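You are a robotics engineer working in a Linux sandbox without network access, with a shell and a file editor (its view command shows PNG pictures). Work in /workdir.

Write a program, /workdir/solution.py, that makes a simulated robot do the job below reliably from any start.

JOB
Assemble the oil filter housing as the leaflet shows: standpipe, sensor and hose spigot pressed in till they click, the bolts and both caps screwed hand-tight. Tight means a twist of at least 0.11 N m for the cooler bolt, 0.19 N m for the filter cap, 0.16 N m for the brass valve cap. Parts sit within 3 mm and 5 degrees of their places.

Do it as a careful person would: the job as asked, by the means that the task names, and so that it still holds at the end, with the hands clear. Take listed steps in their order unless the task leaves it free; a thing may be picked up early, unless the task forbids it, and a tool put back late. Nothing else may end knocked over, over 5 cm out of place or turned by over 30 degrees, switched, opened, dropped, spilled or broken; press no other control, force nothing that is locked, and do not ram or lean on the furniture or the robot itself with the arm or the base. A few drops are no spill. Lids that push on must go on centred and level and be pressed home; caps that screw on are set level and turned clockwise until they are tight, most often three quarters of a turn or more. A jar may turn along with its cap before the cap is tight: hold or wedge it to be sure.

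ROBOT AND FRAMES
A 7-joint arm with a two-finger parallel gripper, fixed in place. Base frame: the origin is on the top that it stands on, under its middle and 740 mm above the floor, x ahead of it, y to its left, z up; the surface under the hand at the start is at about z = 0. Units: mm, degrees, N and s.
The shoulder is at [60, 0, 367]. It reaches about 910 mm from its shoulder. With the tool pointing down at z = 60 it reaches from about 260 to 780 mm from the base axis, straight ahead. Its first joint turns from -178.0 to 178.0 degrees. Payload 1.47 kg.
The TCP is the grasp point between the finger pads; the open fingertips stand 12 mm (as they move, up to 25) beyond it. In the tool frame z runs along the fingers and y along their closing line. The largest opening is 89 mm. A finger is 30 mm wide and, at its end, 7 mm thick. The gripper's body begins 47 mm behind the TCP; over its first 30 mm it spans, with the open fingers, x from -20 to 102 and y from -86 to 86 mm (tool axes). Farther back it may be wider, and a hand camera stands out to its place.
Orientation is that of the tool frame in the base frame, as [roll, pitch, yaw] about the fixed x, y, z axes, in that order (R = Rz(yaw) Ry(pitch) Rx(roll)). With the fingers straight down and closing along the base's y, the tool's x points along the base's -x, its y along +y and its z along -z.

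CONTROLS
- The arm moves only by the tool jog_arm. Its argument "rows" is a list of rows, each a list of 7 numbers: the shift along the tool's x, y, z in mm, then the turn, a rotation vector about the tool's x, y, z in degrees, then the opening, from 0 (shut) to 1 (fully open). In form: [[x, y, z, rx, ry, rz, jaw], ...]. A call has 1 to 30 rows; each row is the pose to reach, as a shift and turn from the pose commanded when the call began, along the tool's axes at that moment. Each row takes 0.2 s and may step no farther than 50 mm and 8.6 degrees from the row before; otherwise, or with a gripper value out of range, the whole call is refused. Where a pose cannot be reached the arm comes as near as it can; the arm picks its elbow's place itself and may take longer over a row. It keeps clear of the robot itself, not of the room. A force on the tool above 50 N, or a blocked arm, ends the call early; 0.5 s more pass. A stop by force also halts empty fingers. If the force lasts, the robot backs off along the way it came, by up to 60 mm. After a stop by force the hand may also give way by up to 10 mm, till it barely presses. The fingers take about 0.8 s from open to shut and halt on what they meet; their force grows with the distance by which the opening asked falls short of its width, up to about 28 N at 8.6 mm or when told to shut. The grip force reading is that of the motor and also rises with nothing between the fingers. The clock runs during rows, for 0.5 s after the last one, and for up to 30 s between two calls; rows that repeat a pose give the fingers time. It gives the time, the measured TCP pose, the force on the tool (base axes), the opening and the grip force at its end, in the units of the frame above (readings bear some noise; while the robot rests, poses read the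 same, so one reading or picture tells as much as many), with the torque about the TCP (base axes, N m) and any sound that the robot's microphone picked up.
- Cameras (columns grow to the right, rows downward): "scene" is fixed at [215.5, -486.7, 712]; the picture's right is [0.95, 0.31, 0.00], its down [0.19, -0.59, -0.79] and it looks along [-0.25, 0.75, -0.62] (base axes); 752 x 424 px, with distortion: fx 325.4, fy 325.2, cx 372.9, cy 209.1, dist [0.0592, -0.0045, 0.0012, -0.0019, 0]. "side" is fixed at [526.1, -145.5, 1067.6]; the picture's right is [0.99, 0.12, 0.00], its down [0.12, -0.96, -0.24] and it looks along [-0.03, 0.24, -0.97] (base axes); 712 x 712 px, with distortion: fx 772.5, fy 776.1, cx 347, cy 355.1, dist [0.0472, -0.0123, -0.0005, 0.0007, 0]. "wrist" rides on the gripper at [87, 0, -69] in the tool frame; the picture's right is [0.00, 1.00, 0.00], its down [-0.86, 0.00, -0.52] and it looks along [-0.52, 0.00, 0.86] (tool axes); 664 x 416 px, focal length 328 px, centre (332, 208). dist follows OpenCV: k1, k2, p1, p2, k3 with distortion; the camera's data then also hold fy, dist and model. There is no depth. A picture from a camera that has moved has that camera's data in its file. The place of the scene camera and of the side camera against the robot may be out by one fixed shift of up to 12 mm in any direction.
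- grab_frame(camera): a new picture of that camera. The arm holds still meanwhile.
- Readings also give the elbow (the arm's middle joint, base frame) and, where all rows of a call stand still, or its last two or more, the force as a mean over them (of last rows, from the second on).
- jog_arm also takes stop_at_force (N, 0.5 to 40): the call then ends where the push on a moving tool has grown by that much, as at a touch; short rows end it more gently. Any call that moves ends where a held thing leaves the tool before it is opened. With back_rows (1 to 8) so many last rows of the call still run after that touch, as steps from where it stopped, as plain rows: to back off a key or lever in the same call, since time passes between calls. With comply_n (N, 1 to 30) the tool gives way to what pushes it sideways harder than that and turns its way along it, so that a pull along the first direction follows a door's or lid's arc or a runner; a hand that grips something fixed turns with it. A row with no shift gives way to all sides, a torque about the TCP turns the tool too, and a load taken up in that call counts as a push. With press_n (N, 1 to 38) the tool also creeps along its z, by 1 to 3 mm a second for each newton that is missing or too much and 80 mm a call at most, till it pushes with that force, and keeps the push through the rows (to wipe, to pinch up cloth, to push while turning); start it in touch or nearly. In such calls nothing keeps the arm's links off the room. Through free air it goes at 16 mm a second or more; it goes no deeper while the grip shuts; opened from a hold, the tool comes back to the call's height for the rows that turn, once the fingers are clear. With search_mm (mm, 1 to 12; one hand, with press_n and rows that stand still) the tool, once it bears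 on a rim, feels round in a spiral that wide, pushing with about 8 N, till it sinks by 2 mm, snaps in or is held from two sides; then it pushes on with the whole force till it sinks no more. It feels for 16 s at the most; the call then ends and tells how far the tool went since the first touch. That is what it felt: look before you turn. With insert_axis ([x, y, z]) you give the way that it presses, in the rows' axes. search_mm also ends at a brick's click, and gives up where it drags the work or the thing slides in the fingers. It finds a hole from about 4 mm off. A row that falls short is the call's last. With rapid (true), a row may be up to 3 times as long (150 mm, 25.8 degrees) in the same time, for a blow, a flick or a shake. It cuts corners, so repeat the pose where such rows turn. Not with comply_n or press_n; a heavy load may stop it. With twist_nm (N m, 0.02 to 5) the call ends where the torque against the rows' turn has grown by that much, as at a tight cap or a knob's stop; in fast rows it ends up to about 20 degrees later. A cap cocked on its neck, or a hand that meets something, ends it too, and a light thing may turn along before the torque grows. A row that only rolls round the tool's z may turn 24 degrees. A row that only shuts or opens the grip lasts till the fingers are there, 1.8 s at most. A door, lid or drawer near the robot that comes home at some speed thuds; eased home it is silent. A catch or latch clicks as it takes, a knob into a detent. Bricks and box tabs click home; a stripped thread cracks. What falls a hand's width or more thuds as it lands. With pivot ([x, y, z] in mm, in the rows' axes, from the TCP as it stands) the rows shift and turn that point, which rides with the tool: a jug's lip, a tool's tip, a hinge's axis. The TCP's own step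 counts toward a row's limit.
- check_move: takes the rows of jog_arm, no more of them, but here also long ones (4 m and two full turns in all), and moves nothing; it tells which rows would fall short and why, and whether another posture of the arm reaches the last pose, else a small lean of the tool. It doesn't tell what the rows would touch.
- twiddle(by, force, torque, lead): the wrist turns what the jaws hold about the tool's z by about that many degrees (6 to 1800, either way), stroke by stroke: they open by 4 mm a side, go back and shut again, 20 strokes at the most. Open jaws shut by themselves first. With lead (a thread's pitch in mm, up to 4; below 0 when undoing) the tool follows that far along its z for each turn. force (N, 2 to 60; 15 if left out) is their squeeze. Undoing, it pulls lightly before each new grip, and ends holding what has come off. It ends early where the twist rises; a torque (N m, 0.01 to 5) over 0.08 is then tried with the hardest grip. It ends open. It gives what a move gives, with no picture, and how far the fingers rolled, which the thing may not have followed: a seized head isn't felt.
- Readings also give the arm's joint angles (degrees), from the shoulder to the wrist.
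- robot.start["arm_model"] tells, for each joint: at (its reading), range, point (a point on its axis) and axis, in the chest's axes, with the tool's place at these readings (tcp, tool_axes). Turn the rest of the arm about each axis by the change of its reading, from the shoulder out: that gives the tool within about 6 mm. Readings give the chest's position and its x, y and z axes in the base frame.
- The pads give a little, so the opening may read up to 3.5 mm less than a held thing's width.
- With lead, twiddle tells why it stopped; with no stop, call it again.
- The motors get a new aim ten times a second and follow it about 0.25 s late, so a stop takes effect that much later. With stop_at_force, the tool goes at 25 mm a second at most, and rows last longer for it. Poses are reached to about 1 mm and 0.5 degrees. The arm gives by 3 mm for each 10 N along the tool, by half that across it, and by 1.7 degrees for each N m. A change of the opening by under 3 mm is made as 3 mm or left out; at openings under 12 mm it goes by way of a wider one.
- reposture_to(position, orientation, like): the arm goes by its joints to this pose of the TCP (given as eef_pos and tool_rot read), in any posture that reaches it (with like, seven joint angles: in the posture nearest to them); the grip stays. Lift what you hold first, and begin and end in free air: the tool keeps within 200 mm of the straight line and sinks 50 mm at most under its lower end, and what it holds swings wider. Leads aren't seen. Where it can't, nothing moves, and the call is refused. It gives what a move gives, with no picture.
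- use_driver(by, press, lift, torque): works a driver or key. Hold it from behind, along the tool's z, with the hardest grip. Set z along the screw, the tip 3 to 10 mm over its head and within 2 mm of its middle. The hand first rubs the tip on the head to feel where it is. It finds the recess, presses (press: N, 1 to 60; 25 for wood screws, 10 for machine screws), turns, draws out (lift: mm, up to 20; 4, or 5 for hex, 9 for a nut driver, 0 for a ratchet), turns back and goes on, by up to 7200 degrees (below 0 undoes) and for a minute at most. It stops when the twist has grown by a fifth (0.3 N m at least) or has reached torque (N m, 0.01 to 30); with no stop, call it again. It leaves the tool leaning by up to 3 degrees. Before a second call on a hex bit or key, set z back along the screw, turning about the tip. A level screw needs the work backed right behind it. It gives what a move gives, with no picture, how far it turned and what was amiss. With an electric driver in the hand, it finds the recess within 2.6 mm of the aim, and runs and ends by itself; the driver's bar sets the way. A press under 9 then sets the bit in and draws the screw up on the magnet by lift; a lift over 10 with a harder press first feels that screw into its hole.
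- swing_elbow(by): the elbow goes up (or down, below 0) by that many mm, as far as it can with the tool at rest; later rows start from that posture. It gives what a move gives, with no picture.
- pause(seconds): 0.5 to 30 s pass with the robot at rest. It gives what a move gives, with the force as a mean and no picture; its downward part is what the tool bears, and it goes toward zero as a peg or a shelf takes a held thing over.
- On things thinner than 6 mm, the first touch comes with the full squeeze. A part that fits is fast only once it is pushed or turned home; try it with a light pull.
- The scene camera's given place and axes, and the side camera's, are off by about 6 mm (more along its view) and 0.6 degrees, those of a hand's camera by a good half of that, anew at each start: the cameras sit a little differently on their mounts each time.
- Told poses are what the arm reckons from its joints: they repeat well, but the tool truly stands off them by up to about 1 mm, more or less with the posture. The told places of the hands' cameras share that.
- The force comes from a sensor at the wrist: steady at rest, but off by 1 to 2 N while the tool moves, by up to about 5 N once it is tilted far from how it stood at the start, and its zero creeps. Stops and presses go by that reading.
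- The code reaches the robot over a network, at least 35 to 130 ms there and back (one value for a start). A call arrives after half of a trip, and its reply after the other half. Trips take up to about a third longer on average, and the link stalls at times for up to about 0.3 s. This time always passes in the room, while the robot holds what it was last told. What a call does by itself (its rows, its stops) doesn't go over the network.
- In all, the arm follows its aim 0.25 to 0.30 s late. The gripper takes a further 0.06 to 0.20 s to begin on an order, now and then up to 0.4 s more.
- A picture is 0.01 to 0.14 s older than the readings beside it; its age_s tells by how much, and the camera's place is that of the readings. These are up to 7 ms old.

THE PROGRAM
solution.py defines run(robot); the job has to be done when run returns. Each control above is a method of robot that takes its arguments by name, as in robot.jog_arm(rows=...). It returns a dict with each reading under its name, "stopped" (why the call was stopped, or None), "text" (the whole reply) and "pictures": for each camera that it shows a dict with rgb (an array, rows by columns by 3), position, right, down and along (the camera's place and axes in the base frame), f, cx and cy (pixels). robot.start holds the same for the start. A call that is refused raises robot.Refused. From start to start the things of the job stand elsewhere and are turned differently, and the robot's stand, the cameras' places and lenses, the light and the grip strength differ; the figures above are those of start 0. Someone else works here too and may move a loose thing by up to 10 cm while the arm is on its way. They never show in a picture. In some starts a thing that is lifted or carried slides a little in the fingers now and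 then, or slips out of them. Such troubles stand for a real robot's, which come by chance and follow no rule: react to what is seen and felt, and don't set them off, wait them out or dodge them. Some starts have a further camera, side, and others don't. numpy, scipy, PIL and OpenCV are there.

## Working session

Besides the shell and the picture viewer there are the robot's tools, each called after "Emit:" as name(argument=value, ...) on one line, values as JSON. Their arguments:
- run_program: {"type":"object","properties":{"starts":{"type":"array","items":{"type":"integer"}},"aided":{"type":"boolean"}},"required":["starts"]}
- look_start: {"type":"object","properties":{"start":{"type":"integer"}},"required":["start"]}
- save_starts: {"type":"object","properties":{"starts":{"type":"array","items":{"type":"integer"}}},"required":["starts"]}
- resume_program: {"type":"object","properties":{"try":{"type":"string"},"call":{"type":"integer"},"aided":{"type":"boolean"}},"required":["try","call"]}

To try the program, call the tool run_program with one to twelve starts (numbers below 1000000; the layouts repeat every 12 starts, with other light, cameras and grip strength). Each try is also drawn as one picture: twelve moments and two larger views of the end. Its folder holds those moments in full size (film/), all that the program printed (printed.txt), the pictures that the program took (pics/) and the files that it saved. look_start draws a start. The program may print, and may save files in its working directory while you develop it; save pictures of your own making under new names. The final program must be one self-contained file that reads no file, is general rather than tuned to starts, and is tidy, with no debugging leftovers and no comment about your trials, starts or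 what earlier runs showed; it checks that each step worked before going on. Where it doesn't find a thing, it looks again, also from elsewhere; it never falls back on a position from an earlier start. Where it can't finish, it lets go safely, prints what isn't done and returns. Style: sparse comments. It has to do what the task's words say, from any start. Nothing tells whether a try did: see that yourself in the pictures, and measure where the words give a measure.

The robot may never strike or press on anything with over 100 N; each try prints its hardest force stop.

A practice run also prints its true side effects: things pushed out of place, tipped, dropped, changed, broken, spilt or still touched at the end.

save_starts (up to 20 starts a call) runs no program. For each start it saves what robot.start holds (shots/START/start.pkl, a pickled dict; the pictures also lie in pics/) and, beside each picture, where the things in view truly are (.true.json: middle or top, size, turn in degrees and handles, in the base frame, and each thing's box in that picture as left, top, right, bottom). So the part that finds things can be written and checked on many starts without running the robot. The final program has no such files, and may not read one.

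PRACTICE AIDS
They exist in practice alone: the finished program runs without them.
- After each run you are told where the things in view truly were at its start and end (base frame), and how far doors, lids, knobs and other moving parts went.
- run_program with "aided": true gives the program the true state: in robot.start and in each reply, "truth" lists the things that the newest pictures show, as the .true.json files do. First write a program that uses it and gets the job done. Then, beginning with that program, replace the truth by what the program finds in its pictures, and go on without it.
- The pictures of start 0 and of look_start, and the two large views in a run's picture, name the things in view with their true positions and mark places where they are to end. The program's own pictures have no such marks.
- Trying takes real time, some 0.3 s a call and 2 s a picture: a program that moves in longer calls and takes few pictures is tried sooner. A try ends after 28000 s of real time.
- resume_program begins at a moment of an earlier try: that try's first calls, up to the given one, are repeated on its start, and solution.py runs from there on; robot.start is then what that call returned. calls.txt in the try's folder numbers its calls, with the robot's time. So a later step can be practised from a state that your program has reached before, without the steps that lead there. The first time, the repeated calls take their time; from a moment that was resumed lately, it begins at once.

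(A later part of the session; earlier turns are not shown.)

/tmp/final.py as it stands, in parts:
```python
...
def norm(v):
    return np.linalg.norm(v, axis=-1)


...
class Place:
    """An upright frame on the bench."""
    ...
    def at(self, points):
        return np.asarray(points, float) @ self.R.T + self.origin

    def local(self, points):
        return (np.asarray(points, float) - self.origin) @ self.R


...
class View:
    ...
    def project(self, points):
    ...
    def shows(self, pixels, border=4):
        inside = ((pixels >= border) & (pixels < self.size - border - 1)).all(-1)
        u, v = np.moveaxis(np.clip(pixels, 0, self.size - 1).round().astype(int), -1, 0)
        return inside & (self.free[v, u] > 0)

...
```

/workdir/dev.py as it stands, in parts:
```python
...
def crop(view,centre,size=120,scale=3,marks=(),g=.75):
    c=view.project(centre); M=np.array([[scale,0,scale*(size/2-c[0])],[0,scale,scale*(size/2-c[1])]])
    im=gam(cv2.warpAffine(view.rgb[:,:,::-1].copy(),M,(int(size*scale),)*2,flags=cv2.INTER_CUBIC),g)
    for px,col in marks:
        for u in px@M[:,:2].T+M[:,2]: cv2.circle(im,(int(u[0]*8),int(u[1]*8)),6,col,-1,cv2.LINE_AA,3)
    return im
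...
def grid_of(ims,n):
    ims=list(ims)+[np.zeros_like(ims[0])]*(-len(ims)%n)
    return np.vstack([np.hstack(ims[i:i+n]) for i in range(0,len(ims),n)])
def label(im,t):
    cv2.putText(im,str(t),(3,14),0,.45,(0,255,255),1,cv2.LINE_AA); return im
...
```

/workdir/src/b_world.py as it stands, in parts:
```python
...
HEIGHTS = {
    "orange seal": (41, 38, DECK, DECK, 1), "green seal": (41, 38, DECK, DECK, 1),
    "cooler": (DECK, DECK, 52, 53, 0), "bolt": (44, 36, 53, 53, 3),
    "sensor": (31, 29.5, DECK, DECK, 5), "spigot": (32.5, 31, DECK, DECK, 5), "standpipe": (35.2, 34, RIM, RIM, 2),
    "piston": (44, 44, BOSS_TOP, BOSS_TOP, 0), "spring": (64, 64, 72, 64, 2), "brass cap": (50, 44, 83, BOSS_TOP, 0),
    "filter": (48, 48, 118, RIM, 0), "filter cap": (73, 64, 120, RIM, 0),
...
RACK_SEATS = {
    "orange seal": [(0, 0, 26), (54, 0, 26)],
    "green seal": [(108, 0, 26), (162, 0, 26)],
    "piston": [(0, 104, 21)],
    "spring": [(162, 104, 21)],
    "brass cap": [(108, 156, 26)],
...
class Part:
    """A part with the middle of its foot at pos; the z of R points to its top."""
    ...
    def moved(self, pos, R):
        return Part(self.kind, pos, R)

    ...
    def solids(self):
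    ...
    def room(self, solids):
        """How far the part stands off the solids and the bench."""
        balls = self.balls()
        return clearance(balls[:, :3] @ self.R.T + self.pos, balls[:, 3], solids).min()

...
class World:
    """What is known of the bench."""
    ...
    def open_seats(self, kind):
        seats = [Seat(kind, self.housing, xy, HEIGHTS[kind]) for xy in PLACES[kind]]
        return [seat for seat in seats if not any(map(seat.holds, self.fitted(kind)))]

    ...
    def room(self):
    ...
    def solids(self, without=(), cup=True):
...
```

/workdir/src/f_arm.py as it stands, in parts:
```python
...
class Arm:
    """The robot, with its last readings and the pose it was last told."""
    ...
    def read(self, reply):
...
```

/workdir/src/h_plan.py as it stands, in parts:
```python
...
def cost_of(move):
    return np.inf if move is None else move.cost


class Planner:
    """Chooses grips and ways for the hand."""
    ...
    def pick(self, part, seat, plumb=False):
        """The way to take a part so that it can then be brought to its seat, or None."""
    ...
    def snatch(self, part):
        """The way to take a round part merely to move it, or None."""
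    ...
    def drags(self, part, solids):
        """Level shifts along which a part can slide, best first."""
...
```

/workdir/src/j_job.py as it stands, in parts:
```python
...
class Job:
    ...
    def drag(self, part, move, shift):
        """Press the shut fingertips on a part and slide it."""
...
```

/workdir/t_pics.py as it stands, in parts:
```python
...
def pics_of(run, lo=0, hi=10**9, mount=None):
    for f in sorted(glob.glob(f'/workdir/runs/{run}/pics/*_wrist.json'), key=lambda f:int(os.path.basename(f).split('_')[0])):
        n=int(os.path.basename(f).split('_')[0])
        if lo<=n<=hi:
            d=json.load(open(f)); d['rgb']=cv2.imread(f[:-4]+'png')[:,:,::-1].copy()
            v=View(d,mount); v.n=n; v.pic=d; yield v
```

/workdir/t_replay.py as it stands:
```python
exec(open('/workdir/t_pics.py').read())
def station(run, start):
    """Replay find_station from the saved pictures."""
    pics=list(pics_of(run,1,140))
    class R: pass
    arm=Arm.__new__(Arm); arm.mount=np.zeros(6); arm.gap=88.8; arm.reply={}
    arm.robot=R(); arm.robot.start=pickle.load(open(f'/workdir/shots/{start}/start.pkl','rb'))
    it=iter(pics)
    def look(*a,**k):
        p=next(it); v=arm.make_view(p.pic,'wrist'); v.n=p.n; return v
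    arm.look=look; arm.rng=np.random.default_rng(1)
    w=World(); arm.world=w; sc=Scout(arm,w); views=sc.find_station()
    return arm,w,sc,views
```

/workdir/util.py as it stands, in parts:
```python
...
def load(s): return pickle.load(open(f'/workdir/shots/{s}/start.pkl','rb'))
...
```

View /workdir/v/a.png

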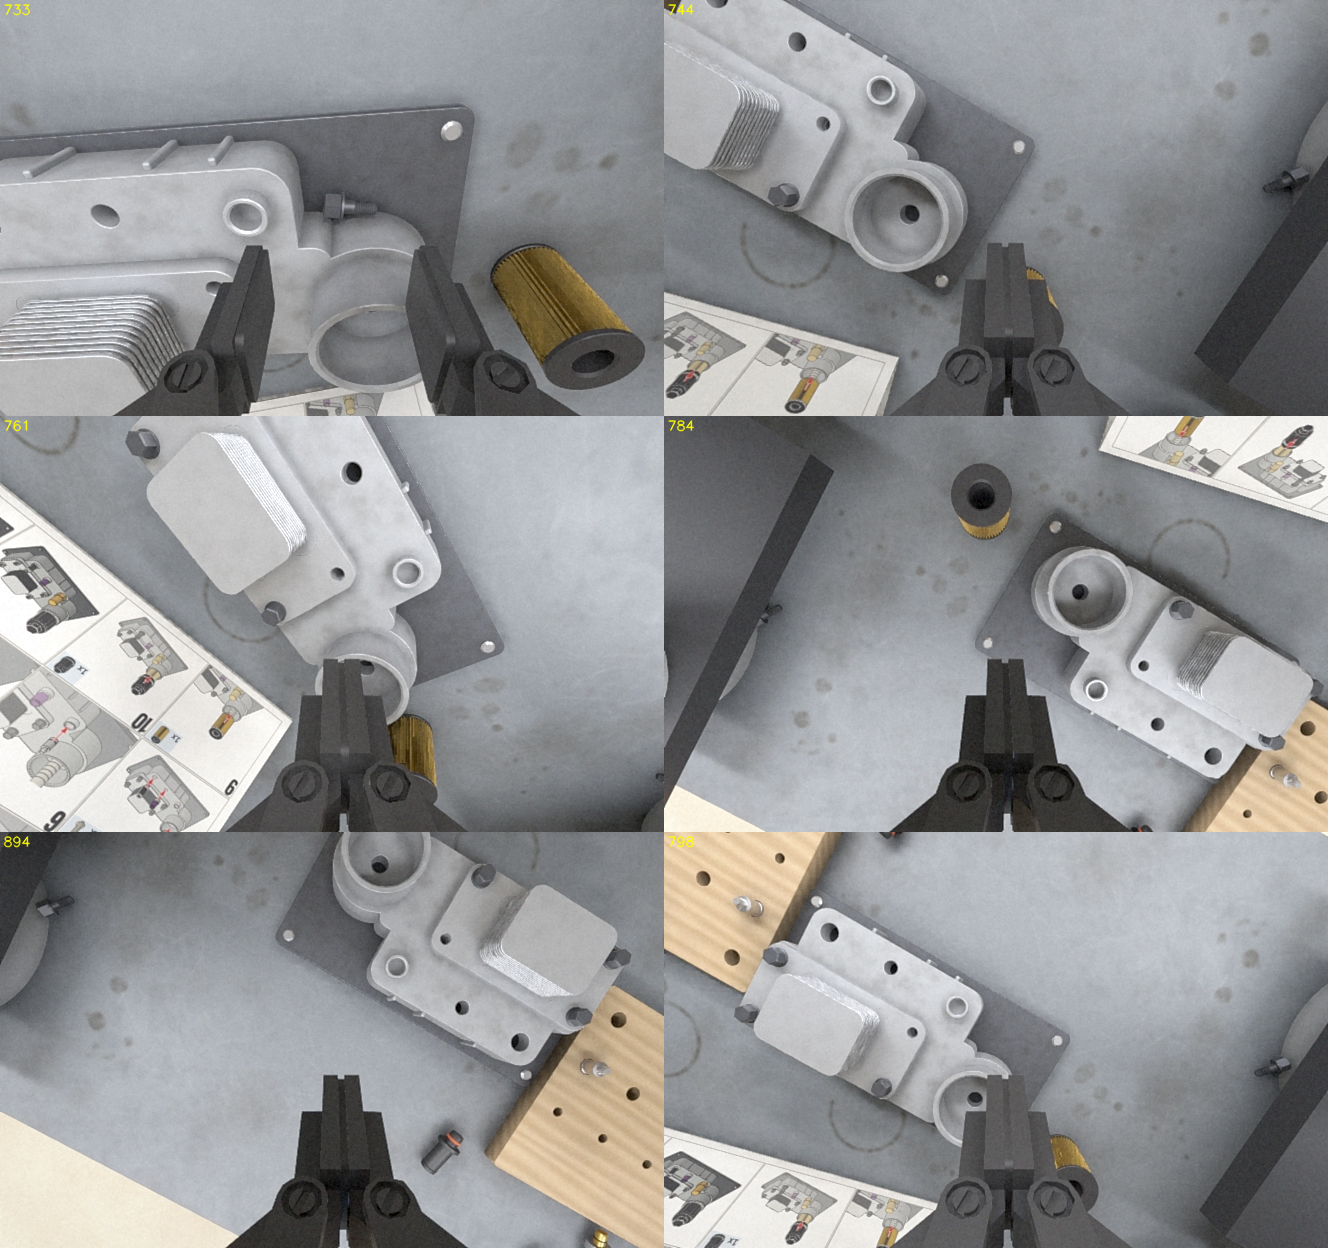

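```bash
cd /workdir && export OMP_NUM_THREADS=1 && for d in runs/033_start108 runs/031_start84 runs/030_start72 runs/029_start60; do echo "== $d"; grep '^## ' $d/trace.txt | grep -E 'spigot' | cut -c1-130 | head -6; done; echo; echo DRAGS; for d in runs/028_* runs/029_* runs/030_* runs/031_* ; do grep '^## ' $d/trace.txt | awk -v d=$d '/DRAG/{f=1; printf "%s %s\n", substr(d,6), substr($0,4,70); next} f&&/bear|dragged/{printf "      %s\n", substr($0,4,110)} f&&/found|TROUBLE/{printf "      %s\n", substr($0,4,70); f=0}'; done | head -120
```

```text
== runs/033_start108
## [21] found spigot 0.89 1 [818.   332.23  11.86] 
== runs/031_start84
## [26] examined spigot 0.85 0.87 [816.18 332.21  11.85]
## [26] found spigot 0.87 2 [816.18 332.21  11.85] 
== runs/030_start72
## [21] found spigot 0.89 1 [817.15 333.71  11.86] 
## [636] inspected spigot 0.89 [ 0.8  -0.95 -0.01] rise -7 
## [636] DRAG spigot [-21.05  45.35   0.  ] 2.1
## [641] confirm spigot 0.92 [ 0.15 -0.14 -0.  ] 0.1
## [651] found spigot 0.91 1 [814.87 342.3   11.86] 
## [659] inspected spigot 0.9 [-0.09  0.21 -0.01] rise -7 
== runs/029_start60
## [26] examined spigot 0.88 0.88 [817.83 332.29  11.85]
## [26] found spigot 0.88 2 [817.83 332.29  11.85] 
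## [612] DRAG spigot [-21.04  45.36   0.  ] 2.1
## [617] confirm spigot 0.91 [ 0.29 -0.17 -0.  ] 0.4
## [627] found spigot 0.89 1 [817.41 339.15  11.86] 
## [632] inspected spigot 0.91 [-1.2  0.1  0. ] rise -7 

DRAGS
028_start48 [539] DRAG spigot [-20.7   45.51   0.  ] 2.1
      [549] dragged None [ 0.4 -1.4 -0.7]
      [554] found spigot 0.89 1 [812.53 340.78  11.86] 
028_start48 [560] DRAG spigot [-12.89  27.09   0.  ] 2.0
      [569] dragged None [ 0.4 -0.8 -0.2]
      [574] found spigot 0.91 1 [810.34 349.99  11.86] 
028_start48 [579] DRAG spigot [-14.61  26.2    0.  ] 2.1
      [589] dragged None [ 0.5 -1.  -0.7]
      [594] found spigot 0.93 1 [806.79 357.63  11.86] 
028_start48 [598] DRAG spigot [-14.5   26.26   0.  ] 2.1
      [608] dragged None [ 0.2 -1.  -0.7]
      [613] found spigot 0.92 1 [803.06 364.47  11.86] 
028_start51 [961] DRAG bolt [-58.16 -47.35   0.  ] 2.5
      [965] TROUBLE bolt the part is not seen where it was
028_start51 [972] DRAG bolt [-22.7  -19.61   0.  ] 1.2
      [982] dragged None [ 1.6 -0.2  3.6]
      [1093] found bolt 0.71 2 [ 516.77 -193.73    8.25] <truth [0.2, 0.7, 3
028_start51 [1093] DRAG bolt [-34.04 -36.63   0.  ] 1.6
      [1099] TROUBLE bolt the part is not seen where it was
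028_start51 [1106] DRAG bolt [-19.13 -23.11   0.  ] 1.8
      [1116] dragged None [-0.3 -0.4  0.1]
      [1134] found bolt 0.7 2 [ 515.8  -198.     17.46] <truth [-2.8, -1.0, 
028_start51 [1134] DRAG bolt [-36.7  -33.96   0.  ] 1.4
      [1138] TROUBLE bolt the part is not seen where it was
028_start51 [1145] DRAG bolt [-36.81 -33.84   0.  ] 2.9
      [1154] dragged None [-0.6 -0.9 -0.1]
      [1169] found bolt 0.74 2 [ 513.21 -198.33    9.43] <truth [-0.2, -0.7,
028_start51 [1169] DRAG bolt [-20.69 -21.73   0.  ] 1.5
      [1179] dragged None [-0.3 -0.2  0.1]
      [1199] found bolt 0.67 2 [ 509.56 -204.85    8.79] <truth [-0.6, 1.8, 
028_start51 [1413] DRAG bolt [ 10.62 -28.06   0.  ] 0.1
      [1425] dragged None [-0.7 -0.6  0.1]
      [1533] found bolt 0.66 2 [487.4  -77.01  16.25] <truth [-61.4, 23.0, 3
028_start51 [1637] DRAG bolt [18.4  23.69  0.  ] 0.1
      [1646] dragged None [-1.  -0.4  0.1]
      [1663] found bolt 0.68 2 [ 656.87 -267.28   41.  ] <truth [-147.9, 64.
028_start51 [1663] DRAG bolt [-16.39  25.12   0.  ] 0.1
      [1672] dragged None [-1.1 -0.2  0.3]
      [1784] found bolt 0.67 2 [ 436.42 -201.82   58.7 ] <truth [72.6, -1.2,
028_start51 [1784] DRAG bolt [-26.35  14.34   0.  ] 0.1
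      [1794] dragged None [-1.7 -0.2  0.4]
      [1813] found bolt 0.69 2 [ 436.02 -198.59   58.7 ] <truth [73.0, -4.4,
028_start51 [1813] DRAG bolt [-28.93   7.92   0.  ] 0.1
      [1823] dragged None [-1.3  0.1  0.6]
      [1930] found bolt 0.63 2 [ 653.68 -267.04   41.  ] <truth [-144.7, 64.
028_start51 [1930] DRAG bolt [-15.38  25.76   0.  ] 0.1
      [1939] dragged None [-1.3  0.1  0.4]
      [2048] found bolt 0.68 2 [ 610.13 -155.46   41.  ] <truth [-91.1, 8.5,
028_start51 [2048] DRAG bolt [-17.32  24.5    0.  ] 0.1
      [2057] dragged None [-1.5  0.7  0.1]
      [2158] found bolt 0.64 2 [ 653.11 -262.98   41.  ] <truth [-144.1, 60.
028_start51 [2158] DRAG bolt [-14.69  26.16   0.  ] 0.1
      [2171] dragged None [-1.8  0.8  0.9]
      [2298] found bolt 0.64 2 [ 437.6  -197.54   58.7 ] <truth [71.4, -5.5,
028_start51 [2298] DRAG bolt [-28.39   9.7    0.  ] 0.1
      [2307] dragged None [-1.5  1.3  0.8]
      [2412] found bolt 0.64 2 [ 435.17 -200.34   58.7 ] <truth [73.8, -2.7,
028_start51 [2412] DRAG bolt [-15.57 -25.64   0.  ] 0.1
      [2422] dragged None [-1.5  1.1  0.5]
      [2533] found bolt 0.59 2 [ 617.78 -229.19   41.  ] <truth [-108.8, 26.
028_start51 [2533] DRAG bolt [-28.56  -9.17   0.  ] 0.1
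      [2541] TROUBLE bolt the part is not seen where it was
028_start51 [2646] DRAG bolt [-19.36 -22.92   0.  ] 0.3
      [2656] dragged None [-1.6  1.2  0.7]
      [2761] found bolt 0.62 2 [ 439.57 -197.3    58.7 ] <truth [69.4, -5.7,
028_start51 [2761] DRAG bolt [  4.12 -29.72   0.  ] 0.1
      [2771] dragged None [-1.9  1.2  0.8]
      [2790] found bolt 0.67 2 [ 435.75 -200.37   58.7 ] <truth [73.3, -2.6,
028_start51 [2790] DRAG bolt [-27.12  12.82   0.  ] 0.1
      [2800] dragged None [-1.7  1.   0.4]
      [2906] found bolt 0.64 2 [ 436.9  -201.41   58.7 ] <truth [72.1, -1.6,
028_start51 [2906] DRAG bolt [-28.06  10.6    0.  ] 0.1
      [2915] dragged None [-1.3  0.6  0.7]
      [3018] found bolt 0.67 1 [441.11 -25.82  23.  ] <truth [-15.1, -28.2, 
028_start51 [3018] DRAG bolt [70.81 24.7   0.  ] 1.0
      [3029] dragged None [-1.4  0.   0.4]
      [3141] found bolt 0.62 2 [ 653.94 -267.35   41.  ] <truth [-144.9, 64.
028_start51 [3141] DRAG bolt [-15.38  25.76   0.  ] 0.1
      [3152] dragged None [-1.7  0.   0.8]
      [3250] found bolt 0.67 2 [ 436.41 -201.6    58.7 ] <truth [72.6, -1.4,
028_start51 [3250] DRAG bolt [-28.69   8.77   0.  ] 0.1
      [3261] dragged None [-1.8  0.2  1. ]
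      [3389] found bolt 0.62 2 [ 617.16 -231.25   41.  ] <truth [-108.2, 28.
028_start51 [3389] DRAG bolt [-29.34  -6.28   0.  ] 0.1
      [3398] dragged None [-1.5  0.4  0.7]
      [3506] found bolt 0.64 2 [ 610.23 -156.07   41.  ] <truth [-91.2, 9.1,
028_start51 [3506] DRAG bolt [ 27.11 -12.84   0.  ] 0.1
      [3516] dragged None [-1.5  0.   1. ]
      [3533] found bolt 0.67 2 [ 610.18 -155.49   41.  ] <truth [-91.2, 8.5,
028_start51 [3533] DRAG bolt [28.59 -9.1   0.  ] 0.1
      [3543] dragged None [-1.9 -0.1  1.1]
      [3645] found bolt 0.63 2 [ 610.3  -155.65   41.  ] <truth [-91.3, 8.6,
028_start51 [3645] DRAG bolt [-28.05  10.65   0.  ] 0.1
      [3658] dragged None [-1.5 -0.3  0.9]
      [3767] found bolt 0.64 2 [ 435.74 -200.78   58.7 ] <truth [73.3, -2.2,
028_start51 [3767] DRAG bolt [-27.2   12.67   0.  ] 0.1
      [3778] dragged None [-1.5  0.1  1.2]
      [3887] found bolt 0.6 2 [ 654.03 -267.16   41.  ] <truth [-145.0, 64.2
028_start51 [3887] DRAG bolt [-18.69  23.47   0.  ] 0.1
      [3897] dragged None [-1.4 -0.9  1.3]
      [4005] found bolt 0.63 2 [ 610.22 -155.9    41.  ] <truth [-91.2, 8.9,
028_start51 [4005] DRAG bolt [23.58 18.54  0.  ] 0.1
      [4017] dragged None [-1.8 -0.1  1.1]
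      [4034] found bolt 0.66 2 [ 610.21 -155.74   41.  ] <truth [-91.2, 8.7,
028_start51 [4034] DRAG bolt [ 12.7  -27.18   0.  ] 0.1
      [4043] dragged None [-1.8  0.   0.9]
028_start52 [799] DRAG bolt [67.5  32.69  0.  ] 1.0
      [810] dragged None [ 0.7 -0.3  0.2]
      [826] found bolt 0.8 2 [502.41 397.87   7.28] <truth [1.6, -1.9, -0.3]
028_start52 [888] DRAG bolt [  0.72 -29.99   0.  ] 0.1
      [899] dragged None [0.4 1.4 4.3]
      [909] found bolt 0.81 2 [500.43 369.25   7.28] <truth [1.6, -2.3, -0.3
029_start60 [612] DRAG spigot [-21.04  45.36   0.  ] 2.1
      [622] dragged None [-0.2  0.   0.6]
      [627] found spigot 0.89 1 [817.41 339.15  11.86] 
029_start60 [632] DRAG spigot [-13.2   26.94   0.  ] 2.1
      [642] dragged None [-0.3  0.1  0.5]
      [647] found spigot 0.91 1 [815.94 339.14  11.86] 
029_start60 [653] DRAG spigot [-12.9   27.09   0.  ] 2.1
      [662] dragged None [-0.3 -0.1  0.8]
```

```bash
cd /workdir && export OMP_NUM_THREADS=1 && cat > t_120.py <<'E'
exec(open('/workdir/t_replay.py').read())
m,ho,hy,ro,ry,lo,ly=pickle.load(open('v/st120.pkl','rb'))
w=World(); w.housing,w.rack,w.leaflet=Place(ho,hy),Place(ro,ry),Place(lo,ly)
arm=Arm.__new__(Arm); arm.mount=m; arm.gap=88.8; arm.reply={}; arm.look=None; arm.rng=np.random.default_rng(1); arm.q=np.array([20,10,0,100,0,80,0.])
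for k in ('orange seal','green seal','cooler','bolt','sensor'):
    for s in w.open_seats(k):
        p=s.part.moved(s.part.pos,s.part.R); p.fitted=True; p.pos[2]=HEIGHTS[k][1]; w.parts.append(p)
for k in ('piston','spring','brass cap'):
    w.parts.append(Part(k,w.rack.at(RACK_SEATS[k][0]),np.eye(3)))
sp=Part('spigot',*pickle.load(open('v/sp120.pkl','rb'))); w.parts.append(sp)
pl=Planner(arm,w)
E
python3 - <<'E'
exec(open('/workdir/t_120.py').read())
print('leaflet',w.leaflet.origin,w.leaflet.yaw,'spigot in leaflet frame',w.leaflet.local(sp.middle),'room',sp.room(w.solids([sp])))
t=time.time(); print('pick',cost_of(pl.pick(sp,w.open_seats('spigot')[0])),time.time()-t)
for i in range(3):
    t=time.time(); print('snatch',cost_of(pl.snatch(sp)),round(time.time()-t,1)); t=time.time(); d=pl.drag(sp); print('drag',d and (d[0].cost,d[1]),round(time.time()-t,1))
print([s.round() for s in pl.drags(sp,w.solids([sp]))][:8])
ims=[]
for v in pics_of('034_start120',20,1000,m):
    if v.shows(v.project(sp.middle),25) and norm(v.eye-sp.middle)<400: ims.append(label(crop(v,sp.middle,160,1.3,[(v.project(sp.middle)[None],(0,0,255))]),v.n))
cv2.imwrite('v/a.png',grid_of(ims[:18],6))
E
sed -n '/^def postures/,/^def /p' src/c_motion.py | head -70
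```

```text
leaflet [435.83 405.9    0.  ] -0.25991535334251 spigot in leaflet frame [381.59 -70.34  11.64] room -0.01876326967559372
pick inf 0.10828065872192383
snatch inf 0.6
drag (np.float64(1.9669941569791483), array([-21.01,  45.37,   0.  ])) 0.2
snatch inf 0.5
drag (np.float64(2.016872953801075), array([-32.04,  38.39,   0.  ])) 0.2
snatch inf 0.5
drag (np.float64(2.2046318656146906), array([-21.01,  45.37,   0.  ])) 0.2
[array([-32.,  38.,   0.]), array([-48.,  58.,   0.]), array([-13.,  27.,   0.]), array([-21.,  45.,   0.]), array([-32.,  68.,   0.]), array([-61.,  43.,   0.]), array([-41.,  29.,   0.]), array([-19.,  23.,   0.])]
def postures(p, R, step=4.0):
    """The postures that reach each pose, sampled along joint 7: angles (n, k, 7) and cost (n, k)."""
    q7 = np.tile(np.arange(JOINT_LOW[6], JOINT_HIGH[6] + 1, step), 2)
    side = np.repeat([1.0, -1.0], len(q7) // 2)
    R6 = (R @ TOOL_AT_ZERO)[:, None] @ about(UP, -q7)
    span = p[:, None] - R6 @ (TCP_AT_ZERO - JOINT_POINTS[5]) - SHOULDER
    upper, fore = JOINT_POINTS[3] - SHOULDER, JOINT_POINTS[4] - JOINT_POINTS[3]
    bend = (norm(span) ** 2 - upper @ upper - fore @ fore) / (2 * norm(upper) * norm(fore))
    q4 = np.arccos(np.clip(bend, -1, 1)) + np.arctan2(upper[0], upper[2]) - np.arctan2(fore[0], fore[2])
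    s4, c4 = np.sin(q4), np.cos(q4)
    beta = np.arctan2(c4 * upper[0] - s4 * upper[2] + fore[0], s4 * upper[0] + c4 * upper[2] + fore[2])
    n, y6 = unit(span), R6[..., 1]
    along = (n * y6).sum(-1)
    across = y6 - along[..., None] * n
    sb, cb = np.sin(beta)[..., None], np.cos(beta)[..., None]
    c = -cb[..., 0] * along / (np.abs(sb[..., 0]) * np.maximum(norm(across), 1e-6))
    across = unit(across)
    m = c[..., None] * across + (side * np.sqrt(np.maximum(0, 1 - c * c)))[..., None] * np.cross(n, across)
    z4 = cb * n + np.abs(sb) * m
    x4 = (n - cb * z4) / sb
    y4 = np.cross(z4, x4)
    x3, z3 = c4[..., None] * x4 + s4[..., None] * z4, c4[..., None] * z4 - s4[..., None] * x4
    q5 = np.arctan2(-(y6 * x4).sum(-1), (y6 * y4).sum(-1))
    q6 = np.arctan2((R6[..., 2] * np.cross(y6, z4)).sum(-1), (R6[..., 2] * z4).sum(-1))
    both = []
    for s in (1, -1):
        both.append(np.stack([np.arctan2(s * z3[..., 1], s * z3[..., 0]), s * np.arccos(np.clip(z3[..., 2], -1, 1)),
                              np.arctan2(s * y4[..., 2], -s * x3[..., 2]), q4, q5, q6,
                              np.broadcast_to(np.radians(q7), q4.shape)], -1))
    q = np.degrees(np.concatenate(both, 1))
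    room = np.minimum(q - JOINT_LOW, JOINT_HIGH - q)
    valid = np.tile((np.abs(bend) < 1) & (np.abs(c) < 1), 2) & (room.min(-1) > 0)
    level = unit(np.cross(UP, n))
    swivel = np.tile(np.degrees(np.arccos(np.clip((y4 * level).sum(-1), -1, 1))), 2)
    cost = ((swivel / 45) ** 2 + (q[..., 2] / 90) ** 2 + (q[..., 4] / 130) ** 2
            + (np.maximum(0, 1 - room / (20, 20, 25, 14, 25, 20, 30)) ** 2).sum(-1) * 2)
    return q, np.where(valid, cost, np.inf)


def follow(q, p, R):
```

View /workdir/v/a.png

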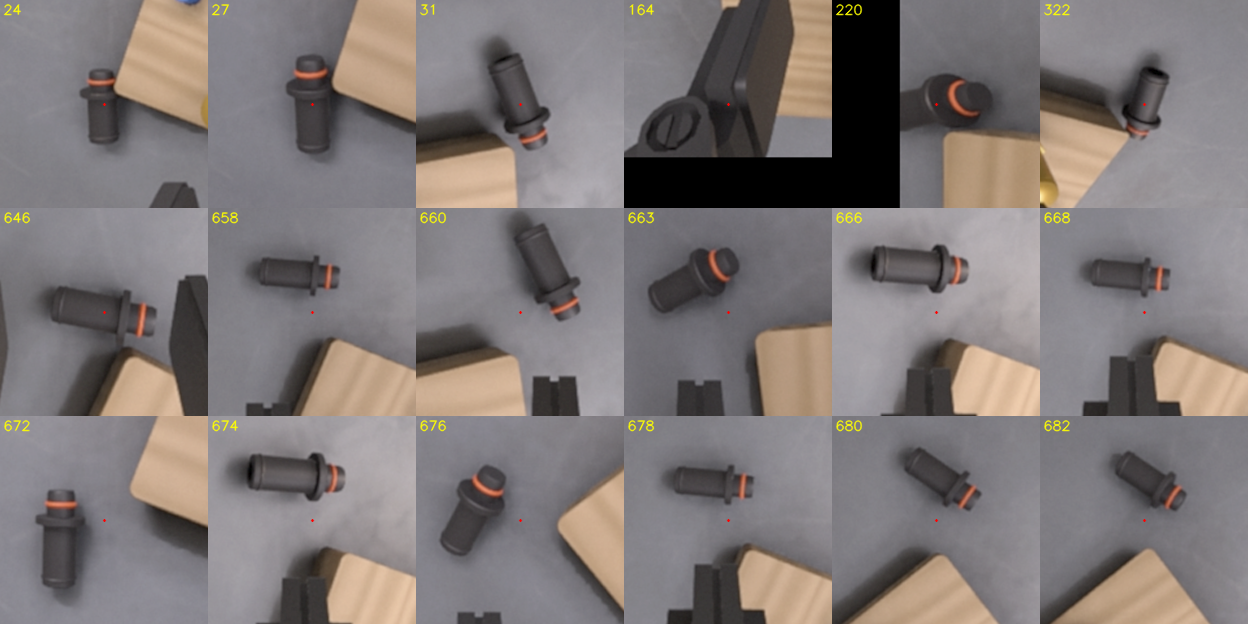

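```bash
cd /workdir; for d in runs/029_* runs/030_* runs/031_* runs/028_start59; do grep '^## ' $d/trace.txt | awk -v d=$d '/DRAG/{f=1; printf "%s %s", substr(d,6), substr($0,4,52); next} f&&/bear|dragged/{printf " | %s", substr($0,10,44)} f&&/found|TROUBLE/{printf " | %s\n", substr($0,10,46); f=0}'; done | sed 's/  */ /g' | head -50; grep -n 'DRAG' runs/031_start95/trace.txt | head -2; n=$(grep -n 'DRAG' runs/031_start95/trace.txt | head -1 | cut -d: -f1); sed -n "$n,$((n+20))p" runs/031_start95/trace.txt | cut -c1-190 | sed 's/  */ /g'
```

```text
029_start60 [612] DRAG spigot [-21.04 45.36 0. ] 2.1 | dragged None [-0.2 0. 0.6] | found spigot 0.89 1 [817.41 339.15 11.86] 
029_start60 [632] DRAG spigot [-13.2 26.94 0. ] 2.1 | dragged None [-0.3 0.1 0.5] | found spigot 0.91 1 [815.94 339.14 11.86] 
029_start60 [653] DRAG spigot [-12.9 27.09 0. ] 2.1 | dragged None [-0.3 -0.1 0.8] | found spigot 0.89 1 [811.46 345.9 11.86] 
029_start60 [672] DRAG spigot [-12.34 27.34 0. ] 2.1 | dragged None [0.2 0.3 0.9] | found spigot 0.93 1 [677.43 366.54 11.86] 
029_start64 [613] DRAG bolt [-12.43 73.96 0. ] 0.7 | TROUBLE bolt the part is not seen where it was
029_start64 [635] DRAG bolt [44.64 22.51 0. ] 0.5 | dragged None [-2.7 -1.7 6.3] | found bolt 0.89 2 [472.13 351.36 7.45] <trut
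029_start71 [546] DRAG bolt [-14.88 -26.05 0. ] 1.8 | dragged None [-0.1 -1. 1.5] | found bolt 0.88 1 [866.56 130.34 8.2 ] <trut
029_start71 [650] DRAG bolt [-73.85 13.08 0. ] 0.7 | dragged None [-0.4 -0.4 1.6] | found bolt 0.66 2 [299.85 199.75 13.67] <trut
030_start72 [636] DRAG spigot [-21.05 45.35 0. ] 2.1 | dragged None [-0.6 0.9 0.9] | found spigot 0.91 1 [814.87 342.3 11.86] 
030_start72 [659] DRAG spigot [-13.21 26.94 0. ] 2.1 | dragged None [-0.7 0.8 2.5] | found spigot 0.83 2 [771.85 337.34 11.92] 
030_start72 [684] DRAG spigot [-0.61 29.99 0. ] 1.7 | dragged None [-0.3 0.4 0.4] | found spigot 0.88 2 [665.89 400.15 11.85] 
030_start72 [712] DRAG spigot [-67.01 -33.68 0. ] 2.0 | dragged None [2.6 2. 6.2] | found spigot 0.9 2 [637.44 360.42 11.84] 
030_start76 [616] DRAG bolt [-13.91 73.7 0. ] 0.7 | dragged None [-0.1 -0.8 -0.6] | found bolt 0.71 2 [479. 307.02 8.11] <trut
030_start76 [654] DRAG bolt [48.42 12.47 0. ] 0.2 | TROUBLE bolt the part is not seen where it was
030_start76 [668] DRAG bolt [48.29 12.95 0. ] 0.2 | dragged None [-0.3 -0.7 -0.9] | found bolt 0.73 2 [481.55 304.1 8.42] <trut
030_start76 [711] DRAG bolt [48.68 11.42 0. ] 0.2 | dragged None [-0.4 -0.5 -0.7] | found bolt 0.71 2 [482.05 305.96 9.97] <trut
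030_start76 [751] DRAG bolt [48.92 10.32 0. ] 0.2 | dragged None [-0.5 -0.5 -1. ] | found bolt 0.7 2 [483.11 306.84 8.89] <truth
030_start76 [791] DRAG bolt [49.11 9.4 0. ] 0.2 | dragged None [-0.4 -0.6 -0.9] | found bolt 0.69 2 [482.51 306.8 10.17] <trut
030_start83 [478] DRAG bolt [-15.25 -25.83 0. ] 1.7 | dragged None [ 0.4 -1. 0.5] | found bolt 0.9 3 [863.92 126.43 9.87] <truth
030_start83 [580] DRAG bolt [-73.87 12.97 0. ] 0.7 | dragged None [ 0.4 -1.2 0.2] | found bolt 0.74 2 [348.59 189.22 16.2 ] <trut
031_start88 [584] DRAG bolt [-32.37 67.65 0. ] 0.7 | bear 24.5:3/1 24.2:6/1 | dragged None [0.3 0.1 0.6] | found bolt 0.73 2 [478.04 305.65 8.43] 
031_start88 [627] DRAG bolt [44.85 22.11 0. ] 0.2 | bear 16.4:3/2 15.2:5/2 | dragged stopped in row 5: the force on the t | found bolt 0.74 2 [480.91 301.11 10.52] 
031_start95 [654] DRAG bolt [-75. 0.69 0. ] 0.8 | TROUBLE bolt the part is not seen where it was
031_start95 [666] DRAG bolt [-74.65 7.19 0. ] 0.7 | bear 22.7:4/0 22.0:7/1 | dragged None [ 2.5 -0.1 9. ] | found bolt 0.67 2 [286.08 198.56 7.79] 
827:## [654] DRAG bolt [-75.     0.69   0.  ] 0.8
844:## [666] DRAG bolt [-74.65   7.19   0.  ] 0.7
## [654] DRAG bolt [-75. 0.69 0. ] 0.8
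655 1536.7 w1473 jog_arm (array([0. , 0. , 0. , 0. , 0. , 0. , 0.56]), 3) {} p [570.6 206.6 150.2] F [-0.3 0.4 -0.3] M [-0.09, -0.07, -0.01] gap 50.5 0.0 mean force: [-0.21, 0.56, -0
656 1538.7 w1474 repostu dev 3 {} p [478.4 201.8 148.6] F [-0.2 0.6 -0.4] M [-0.11, -0.06, 0.0] gap 50.5 0.0 
657 1540.7 w1475 repostu dev 5 {} p [376.1 177.4 108.5] F [-0.3 0.6 -0.2] M [-0.1, -0.08, 0.0] gap 50.5 0.1 
658 1541.4 w1475 jog_arm (array([-0. , 0. , -0. , 0. , -0. , 0. , 0.56]), 1) {} p [376.2 177.4 108.5] F [-0.2 0.5 -0.1] M [-0.1, -0.06, 0.0] gap 50.5 0.0 mean force: [-0.22, 0.48
659 picture 74 wrist
## [659] confirm bolt 0.68 [-1.6 -5.23 0. ] 4.8
## [659] TROUBLE bolt the part is not seen where it was
660 1543.0 w1477 repostu dev 1 {} p [393.6 180.7 138.2] F [ 0. 0.4 -0.5] M [-0.09, -0.03, 0.01] gap 50.5 0.1 
661 picture 75 wrist
662 1545.7 w1480 repostu dev 5 {} p [365.1 213.3 137.8] F [-0.4 0.6 0.1] M [-0.11, -0.1, 0.01] gap 50.5 0.0 
663 picture 76 wrist
664 1548.6 w1483 repostu dev 2 {} p [365.1 202.7 139.1] F [-0.3 0.7 -0.2] M [-0.13, -0.08, 0.01] gap 50.5 0.0 
 DEVIATED 665 from [ 54.1 4.3 -18.4 148.2 -7.8 30.5 -35.1] like [ 59.03 2.1 -26.94 151.32 2.36 26.88 -120. ] got [ 46. 2. -14. 151.3 1.1 26.9 -119. ]
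665 1551.0 w1484 repostu dev 13 {} p [367.1 190.9 140.3] F [-0.2 0.7 -0.5] M [-0.11, -0.06, 0.0] gap 50.5 0.1 
666 picture 77 wrist
## [666] inspected bolt 0.67 [-1.36 -1.45 0.62] rise -7 
## [666] DRAG bolt [-74.65 7.19 0. ] 0.7
667 1554.1 w1490 jog_arm (array([0. , 0. , 0. , 0. , 0. , 0. , 0.56]), 3) {} p [367.2 190.8 140.3] F [-0.2 0.7 -0.4] M [-0.11, -0.07, 0.0] gap 50.5 0.0 mean force: [-0.16, 0.52, -0.3
668 1556.6 w1491 repostu dev 3 {} p [371.6 186.6 129.8] F [-0.1 0.5 -0.2] M [-0.1, -0.05, 0.01] gap 50.5 0.0 
669 1559.2 w1493 repostu dev 2 {} p [374.2 181. 119. ] F [-0.2 0.6 -0.2] M [-0.11, -0.07, 0.01] gap 50.5 0.1 
```

```bash
cd /workdir && sed -n '/^PROFILES/,/^}/p' src/b_world.py; sed -n '/^def tip_of/,/^def arm_clear/p' src/c_motion.py | head -70; grep -n 'JOINT_LOW =\|JOINT_HIGH =\|^STAND\|^COLUMN\|^BLANKET' -A1 src/*.py | cut -c1-190
```

```text
PROFILES = {
    "orange seal": [(0, 10.5), (14, 10.5)],
    "green seal": [(0, 8.5), (14, 8.5)],
    "bolt": [(0, 2.7), (1, 3.7), (18.8, 3.7), (18.8, 8.2), (20, 8.2), (20, 7.6), (30, 7.2)],
    "sensor": [(0, 4.3), (1.2, 5.4), (14.3, 5.4), (14.3, 11), (23.8, 11), (23.8, 9.1), (42, 8.5)],
    "spigot": [(0, 6.2), (1, 7.3), (13.7, 7.6), (13.7, 12.8), (17, 12.8), (17, 9), (48, 9)],
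    "standpipe": [(0, 5.5), (1.2, 6.9), (10, 7), (10, 15), (14.3, 15), (14.3, 10.1), (75, 10.1), (84, 6.3)],
    "piston": [(0, 7), (20, 7), (20, 3.5), (28, 3.2)],
    "spring": [(0, 6.4), (19, 6.4)],
    "brass cap": [(0, 14.5), (14, 14.5), (14, 13), (42, 13), (44, 11.5)],
    "filter": [(0, 23.5), (72, 23.5)],
    "filter cap": [(0, 28.3), (10.5, 28.3), (10.5, 32.5), (14.7, 32.5), (14.7, 29.6), (63.3, 28.8), (67.3, 23.6),
                   (67.3, 17.5), (80, 17.3)],
}
def tip_of(gap):
    """How far the fingertips stand beyond the TCP."""
    return float(np.sqrt(55 ** 2 - (gap / 2 - 8.9) ** 2) - 30)


@functools.lru_cache(maxsize=256)
def finger_balls(gap):
    tip, inner = tip_of(gap), gap / 2
    out = [(x, inner + 3.5, tip - z, 3.5) for x in np.linspace(-12, 12, 5) for z in (3.5, 9, 15, 22, 30, 38)]
    out += [(x, inner + y, tip - 1, 1) for x in np.linspace(-14, 14, 5) for y in (1, 6)]
    out += [(x, inner + y, tip - z, 1) for x in (-14.5, 14.5) for y in (1, 6) for z in (5, 10, 16)]
    out += [(x, inner + 9, tip - z, 4.5) for x in (-6, 0, 6) for z in (15, 22, 29, 36)]
    out += [(x, inner + 8, tip - 45, 9) for x in (-8, 8)]
    knuckle = np.array([inner + 9, tip - 45])
    corner = np.array([np.interp(gap, (0, 27, OPEN), (44, 55, 76)), np.interp(gap, (0, 27, OPEN), (-50, -54, -75))])
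    for share in (0.35, 0.7, 1.0):
        out.append((0, *(knuckle + share * (corner - knuckle)), 13))
    out.append((0, *(corner + (40, -90)) / 2, 14))
    out = np.array(out)
    return np.vstack([out, out * (1, -1, 1, 1)])


BODY_BALLS = np.array(
    [(x, y, -57, 12) for x in (-10, 10) for y in (-38, -19, 0, 19, 38)]
    + [(x, y, z, 18) for x in (-18, 18) for y in (-35, -12, 12, 35) for z in (-72, -95)]
    + [(0, y, z, 40) for y in (-15, 15) for z in (-115, -140)]
    + [(0, 0, -172, 42), (0, -44, -168, 16)]
    + [(-47, y, z, 16) for y in (-9, 9) for z in (-89, -106)]
    + [(93, 0, -81, 25), (70, 0, -102, 14), (50, 0, -113, 14)], float)


def hand_balls(gap, load=None):
    """Balls of the hand in the tool's frame; load is a part with its pose in that frame."""
    out = [finger_balls(gap), BODY_BALLS]
    if load is not None:
        b = load.balls()
        out.append(np.column_stack([b[:, :3] @ load.R.T + load.pos, b[:, 3]]))
    return np.vstack(out)


def hand_clearance(p, R, balls, solids, limit=12.0):
    """The least clearance of the hand at each of several poses."""
    points = balls[:, :3] @ np.swapaxes(R, -1, -2) + p[..., None, :]
    return clearance(points, balls[:, 3], solids + [COLUMN], limit).min(-1)


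def about(axis, degrees):
    a = np.radians(degrees)[..., None, None]
    K = np.cross(np.eye(3), axis)
    return np.eye(3) + np.sin(a) * K + (1 - np.cos(a)) * (K @ K)


def links(q):
    """Turn and shift of each link from its place at zero, for rows of joint angles."""
    R, t = np.tile(np.eye(3), (len(q), 1, 1)), np.zeros((len(q), 3))
    turns, shifts = [], []
    for i in range(7):
        pivot = R @ JOINT_POINTS[i] + t
        R = R @ about(JOINT_AXES[i], q[:, i])
        t = pivot - R @ JOINT_POINTS[i]
        turns.append(R)
        shifts.append(t)
    return np.stack(turns, 1), np.stack(shifts, 1)


def tool_pose(q):
    R, t = links(np.atleast_2d(q))
    return R[:, 6] @ TCP_AT_ZERO + t[:, 6], R[:, 6] @ TOOL_AT_ZERO


src/b_world.py:210:STAND = [
src/b_world.py-211-    block(BASE, (-138, -128, 68), (140, 216, 101)),
--
src/b_world.py:216:COLUMN = pillar(BASE, (60, 0), 52, 100, 330)
src/b_world.py-217-HEADROOM = 76.0
src/b_world.py:218:BLANKET = block(BASE, (-2000, -2000, -10), (2000, 2000, HEADROOM))
src/b_world.py-219-
--
src/c_motion.py:11:JOINT_LOW = np.array([-171, -45, -168, 27, -168, -55, -168.0])
src/c_motion.py:12:JOINT_HIGH = np.array([171, 112, 168, 173, 168, 128, 168.0])
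src/c_motion.py-13-SHOULDER = JOINT_POINTS[0]
```

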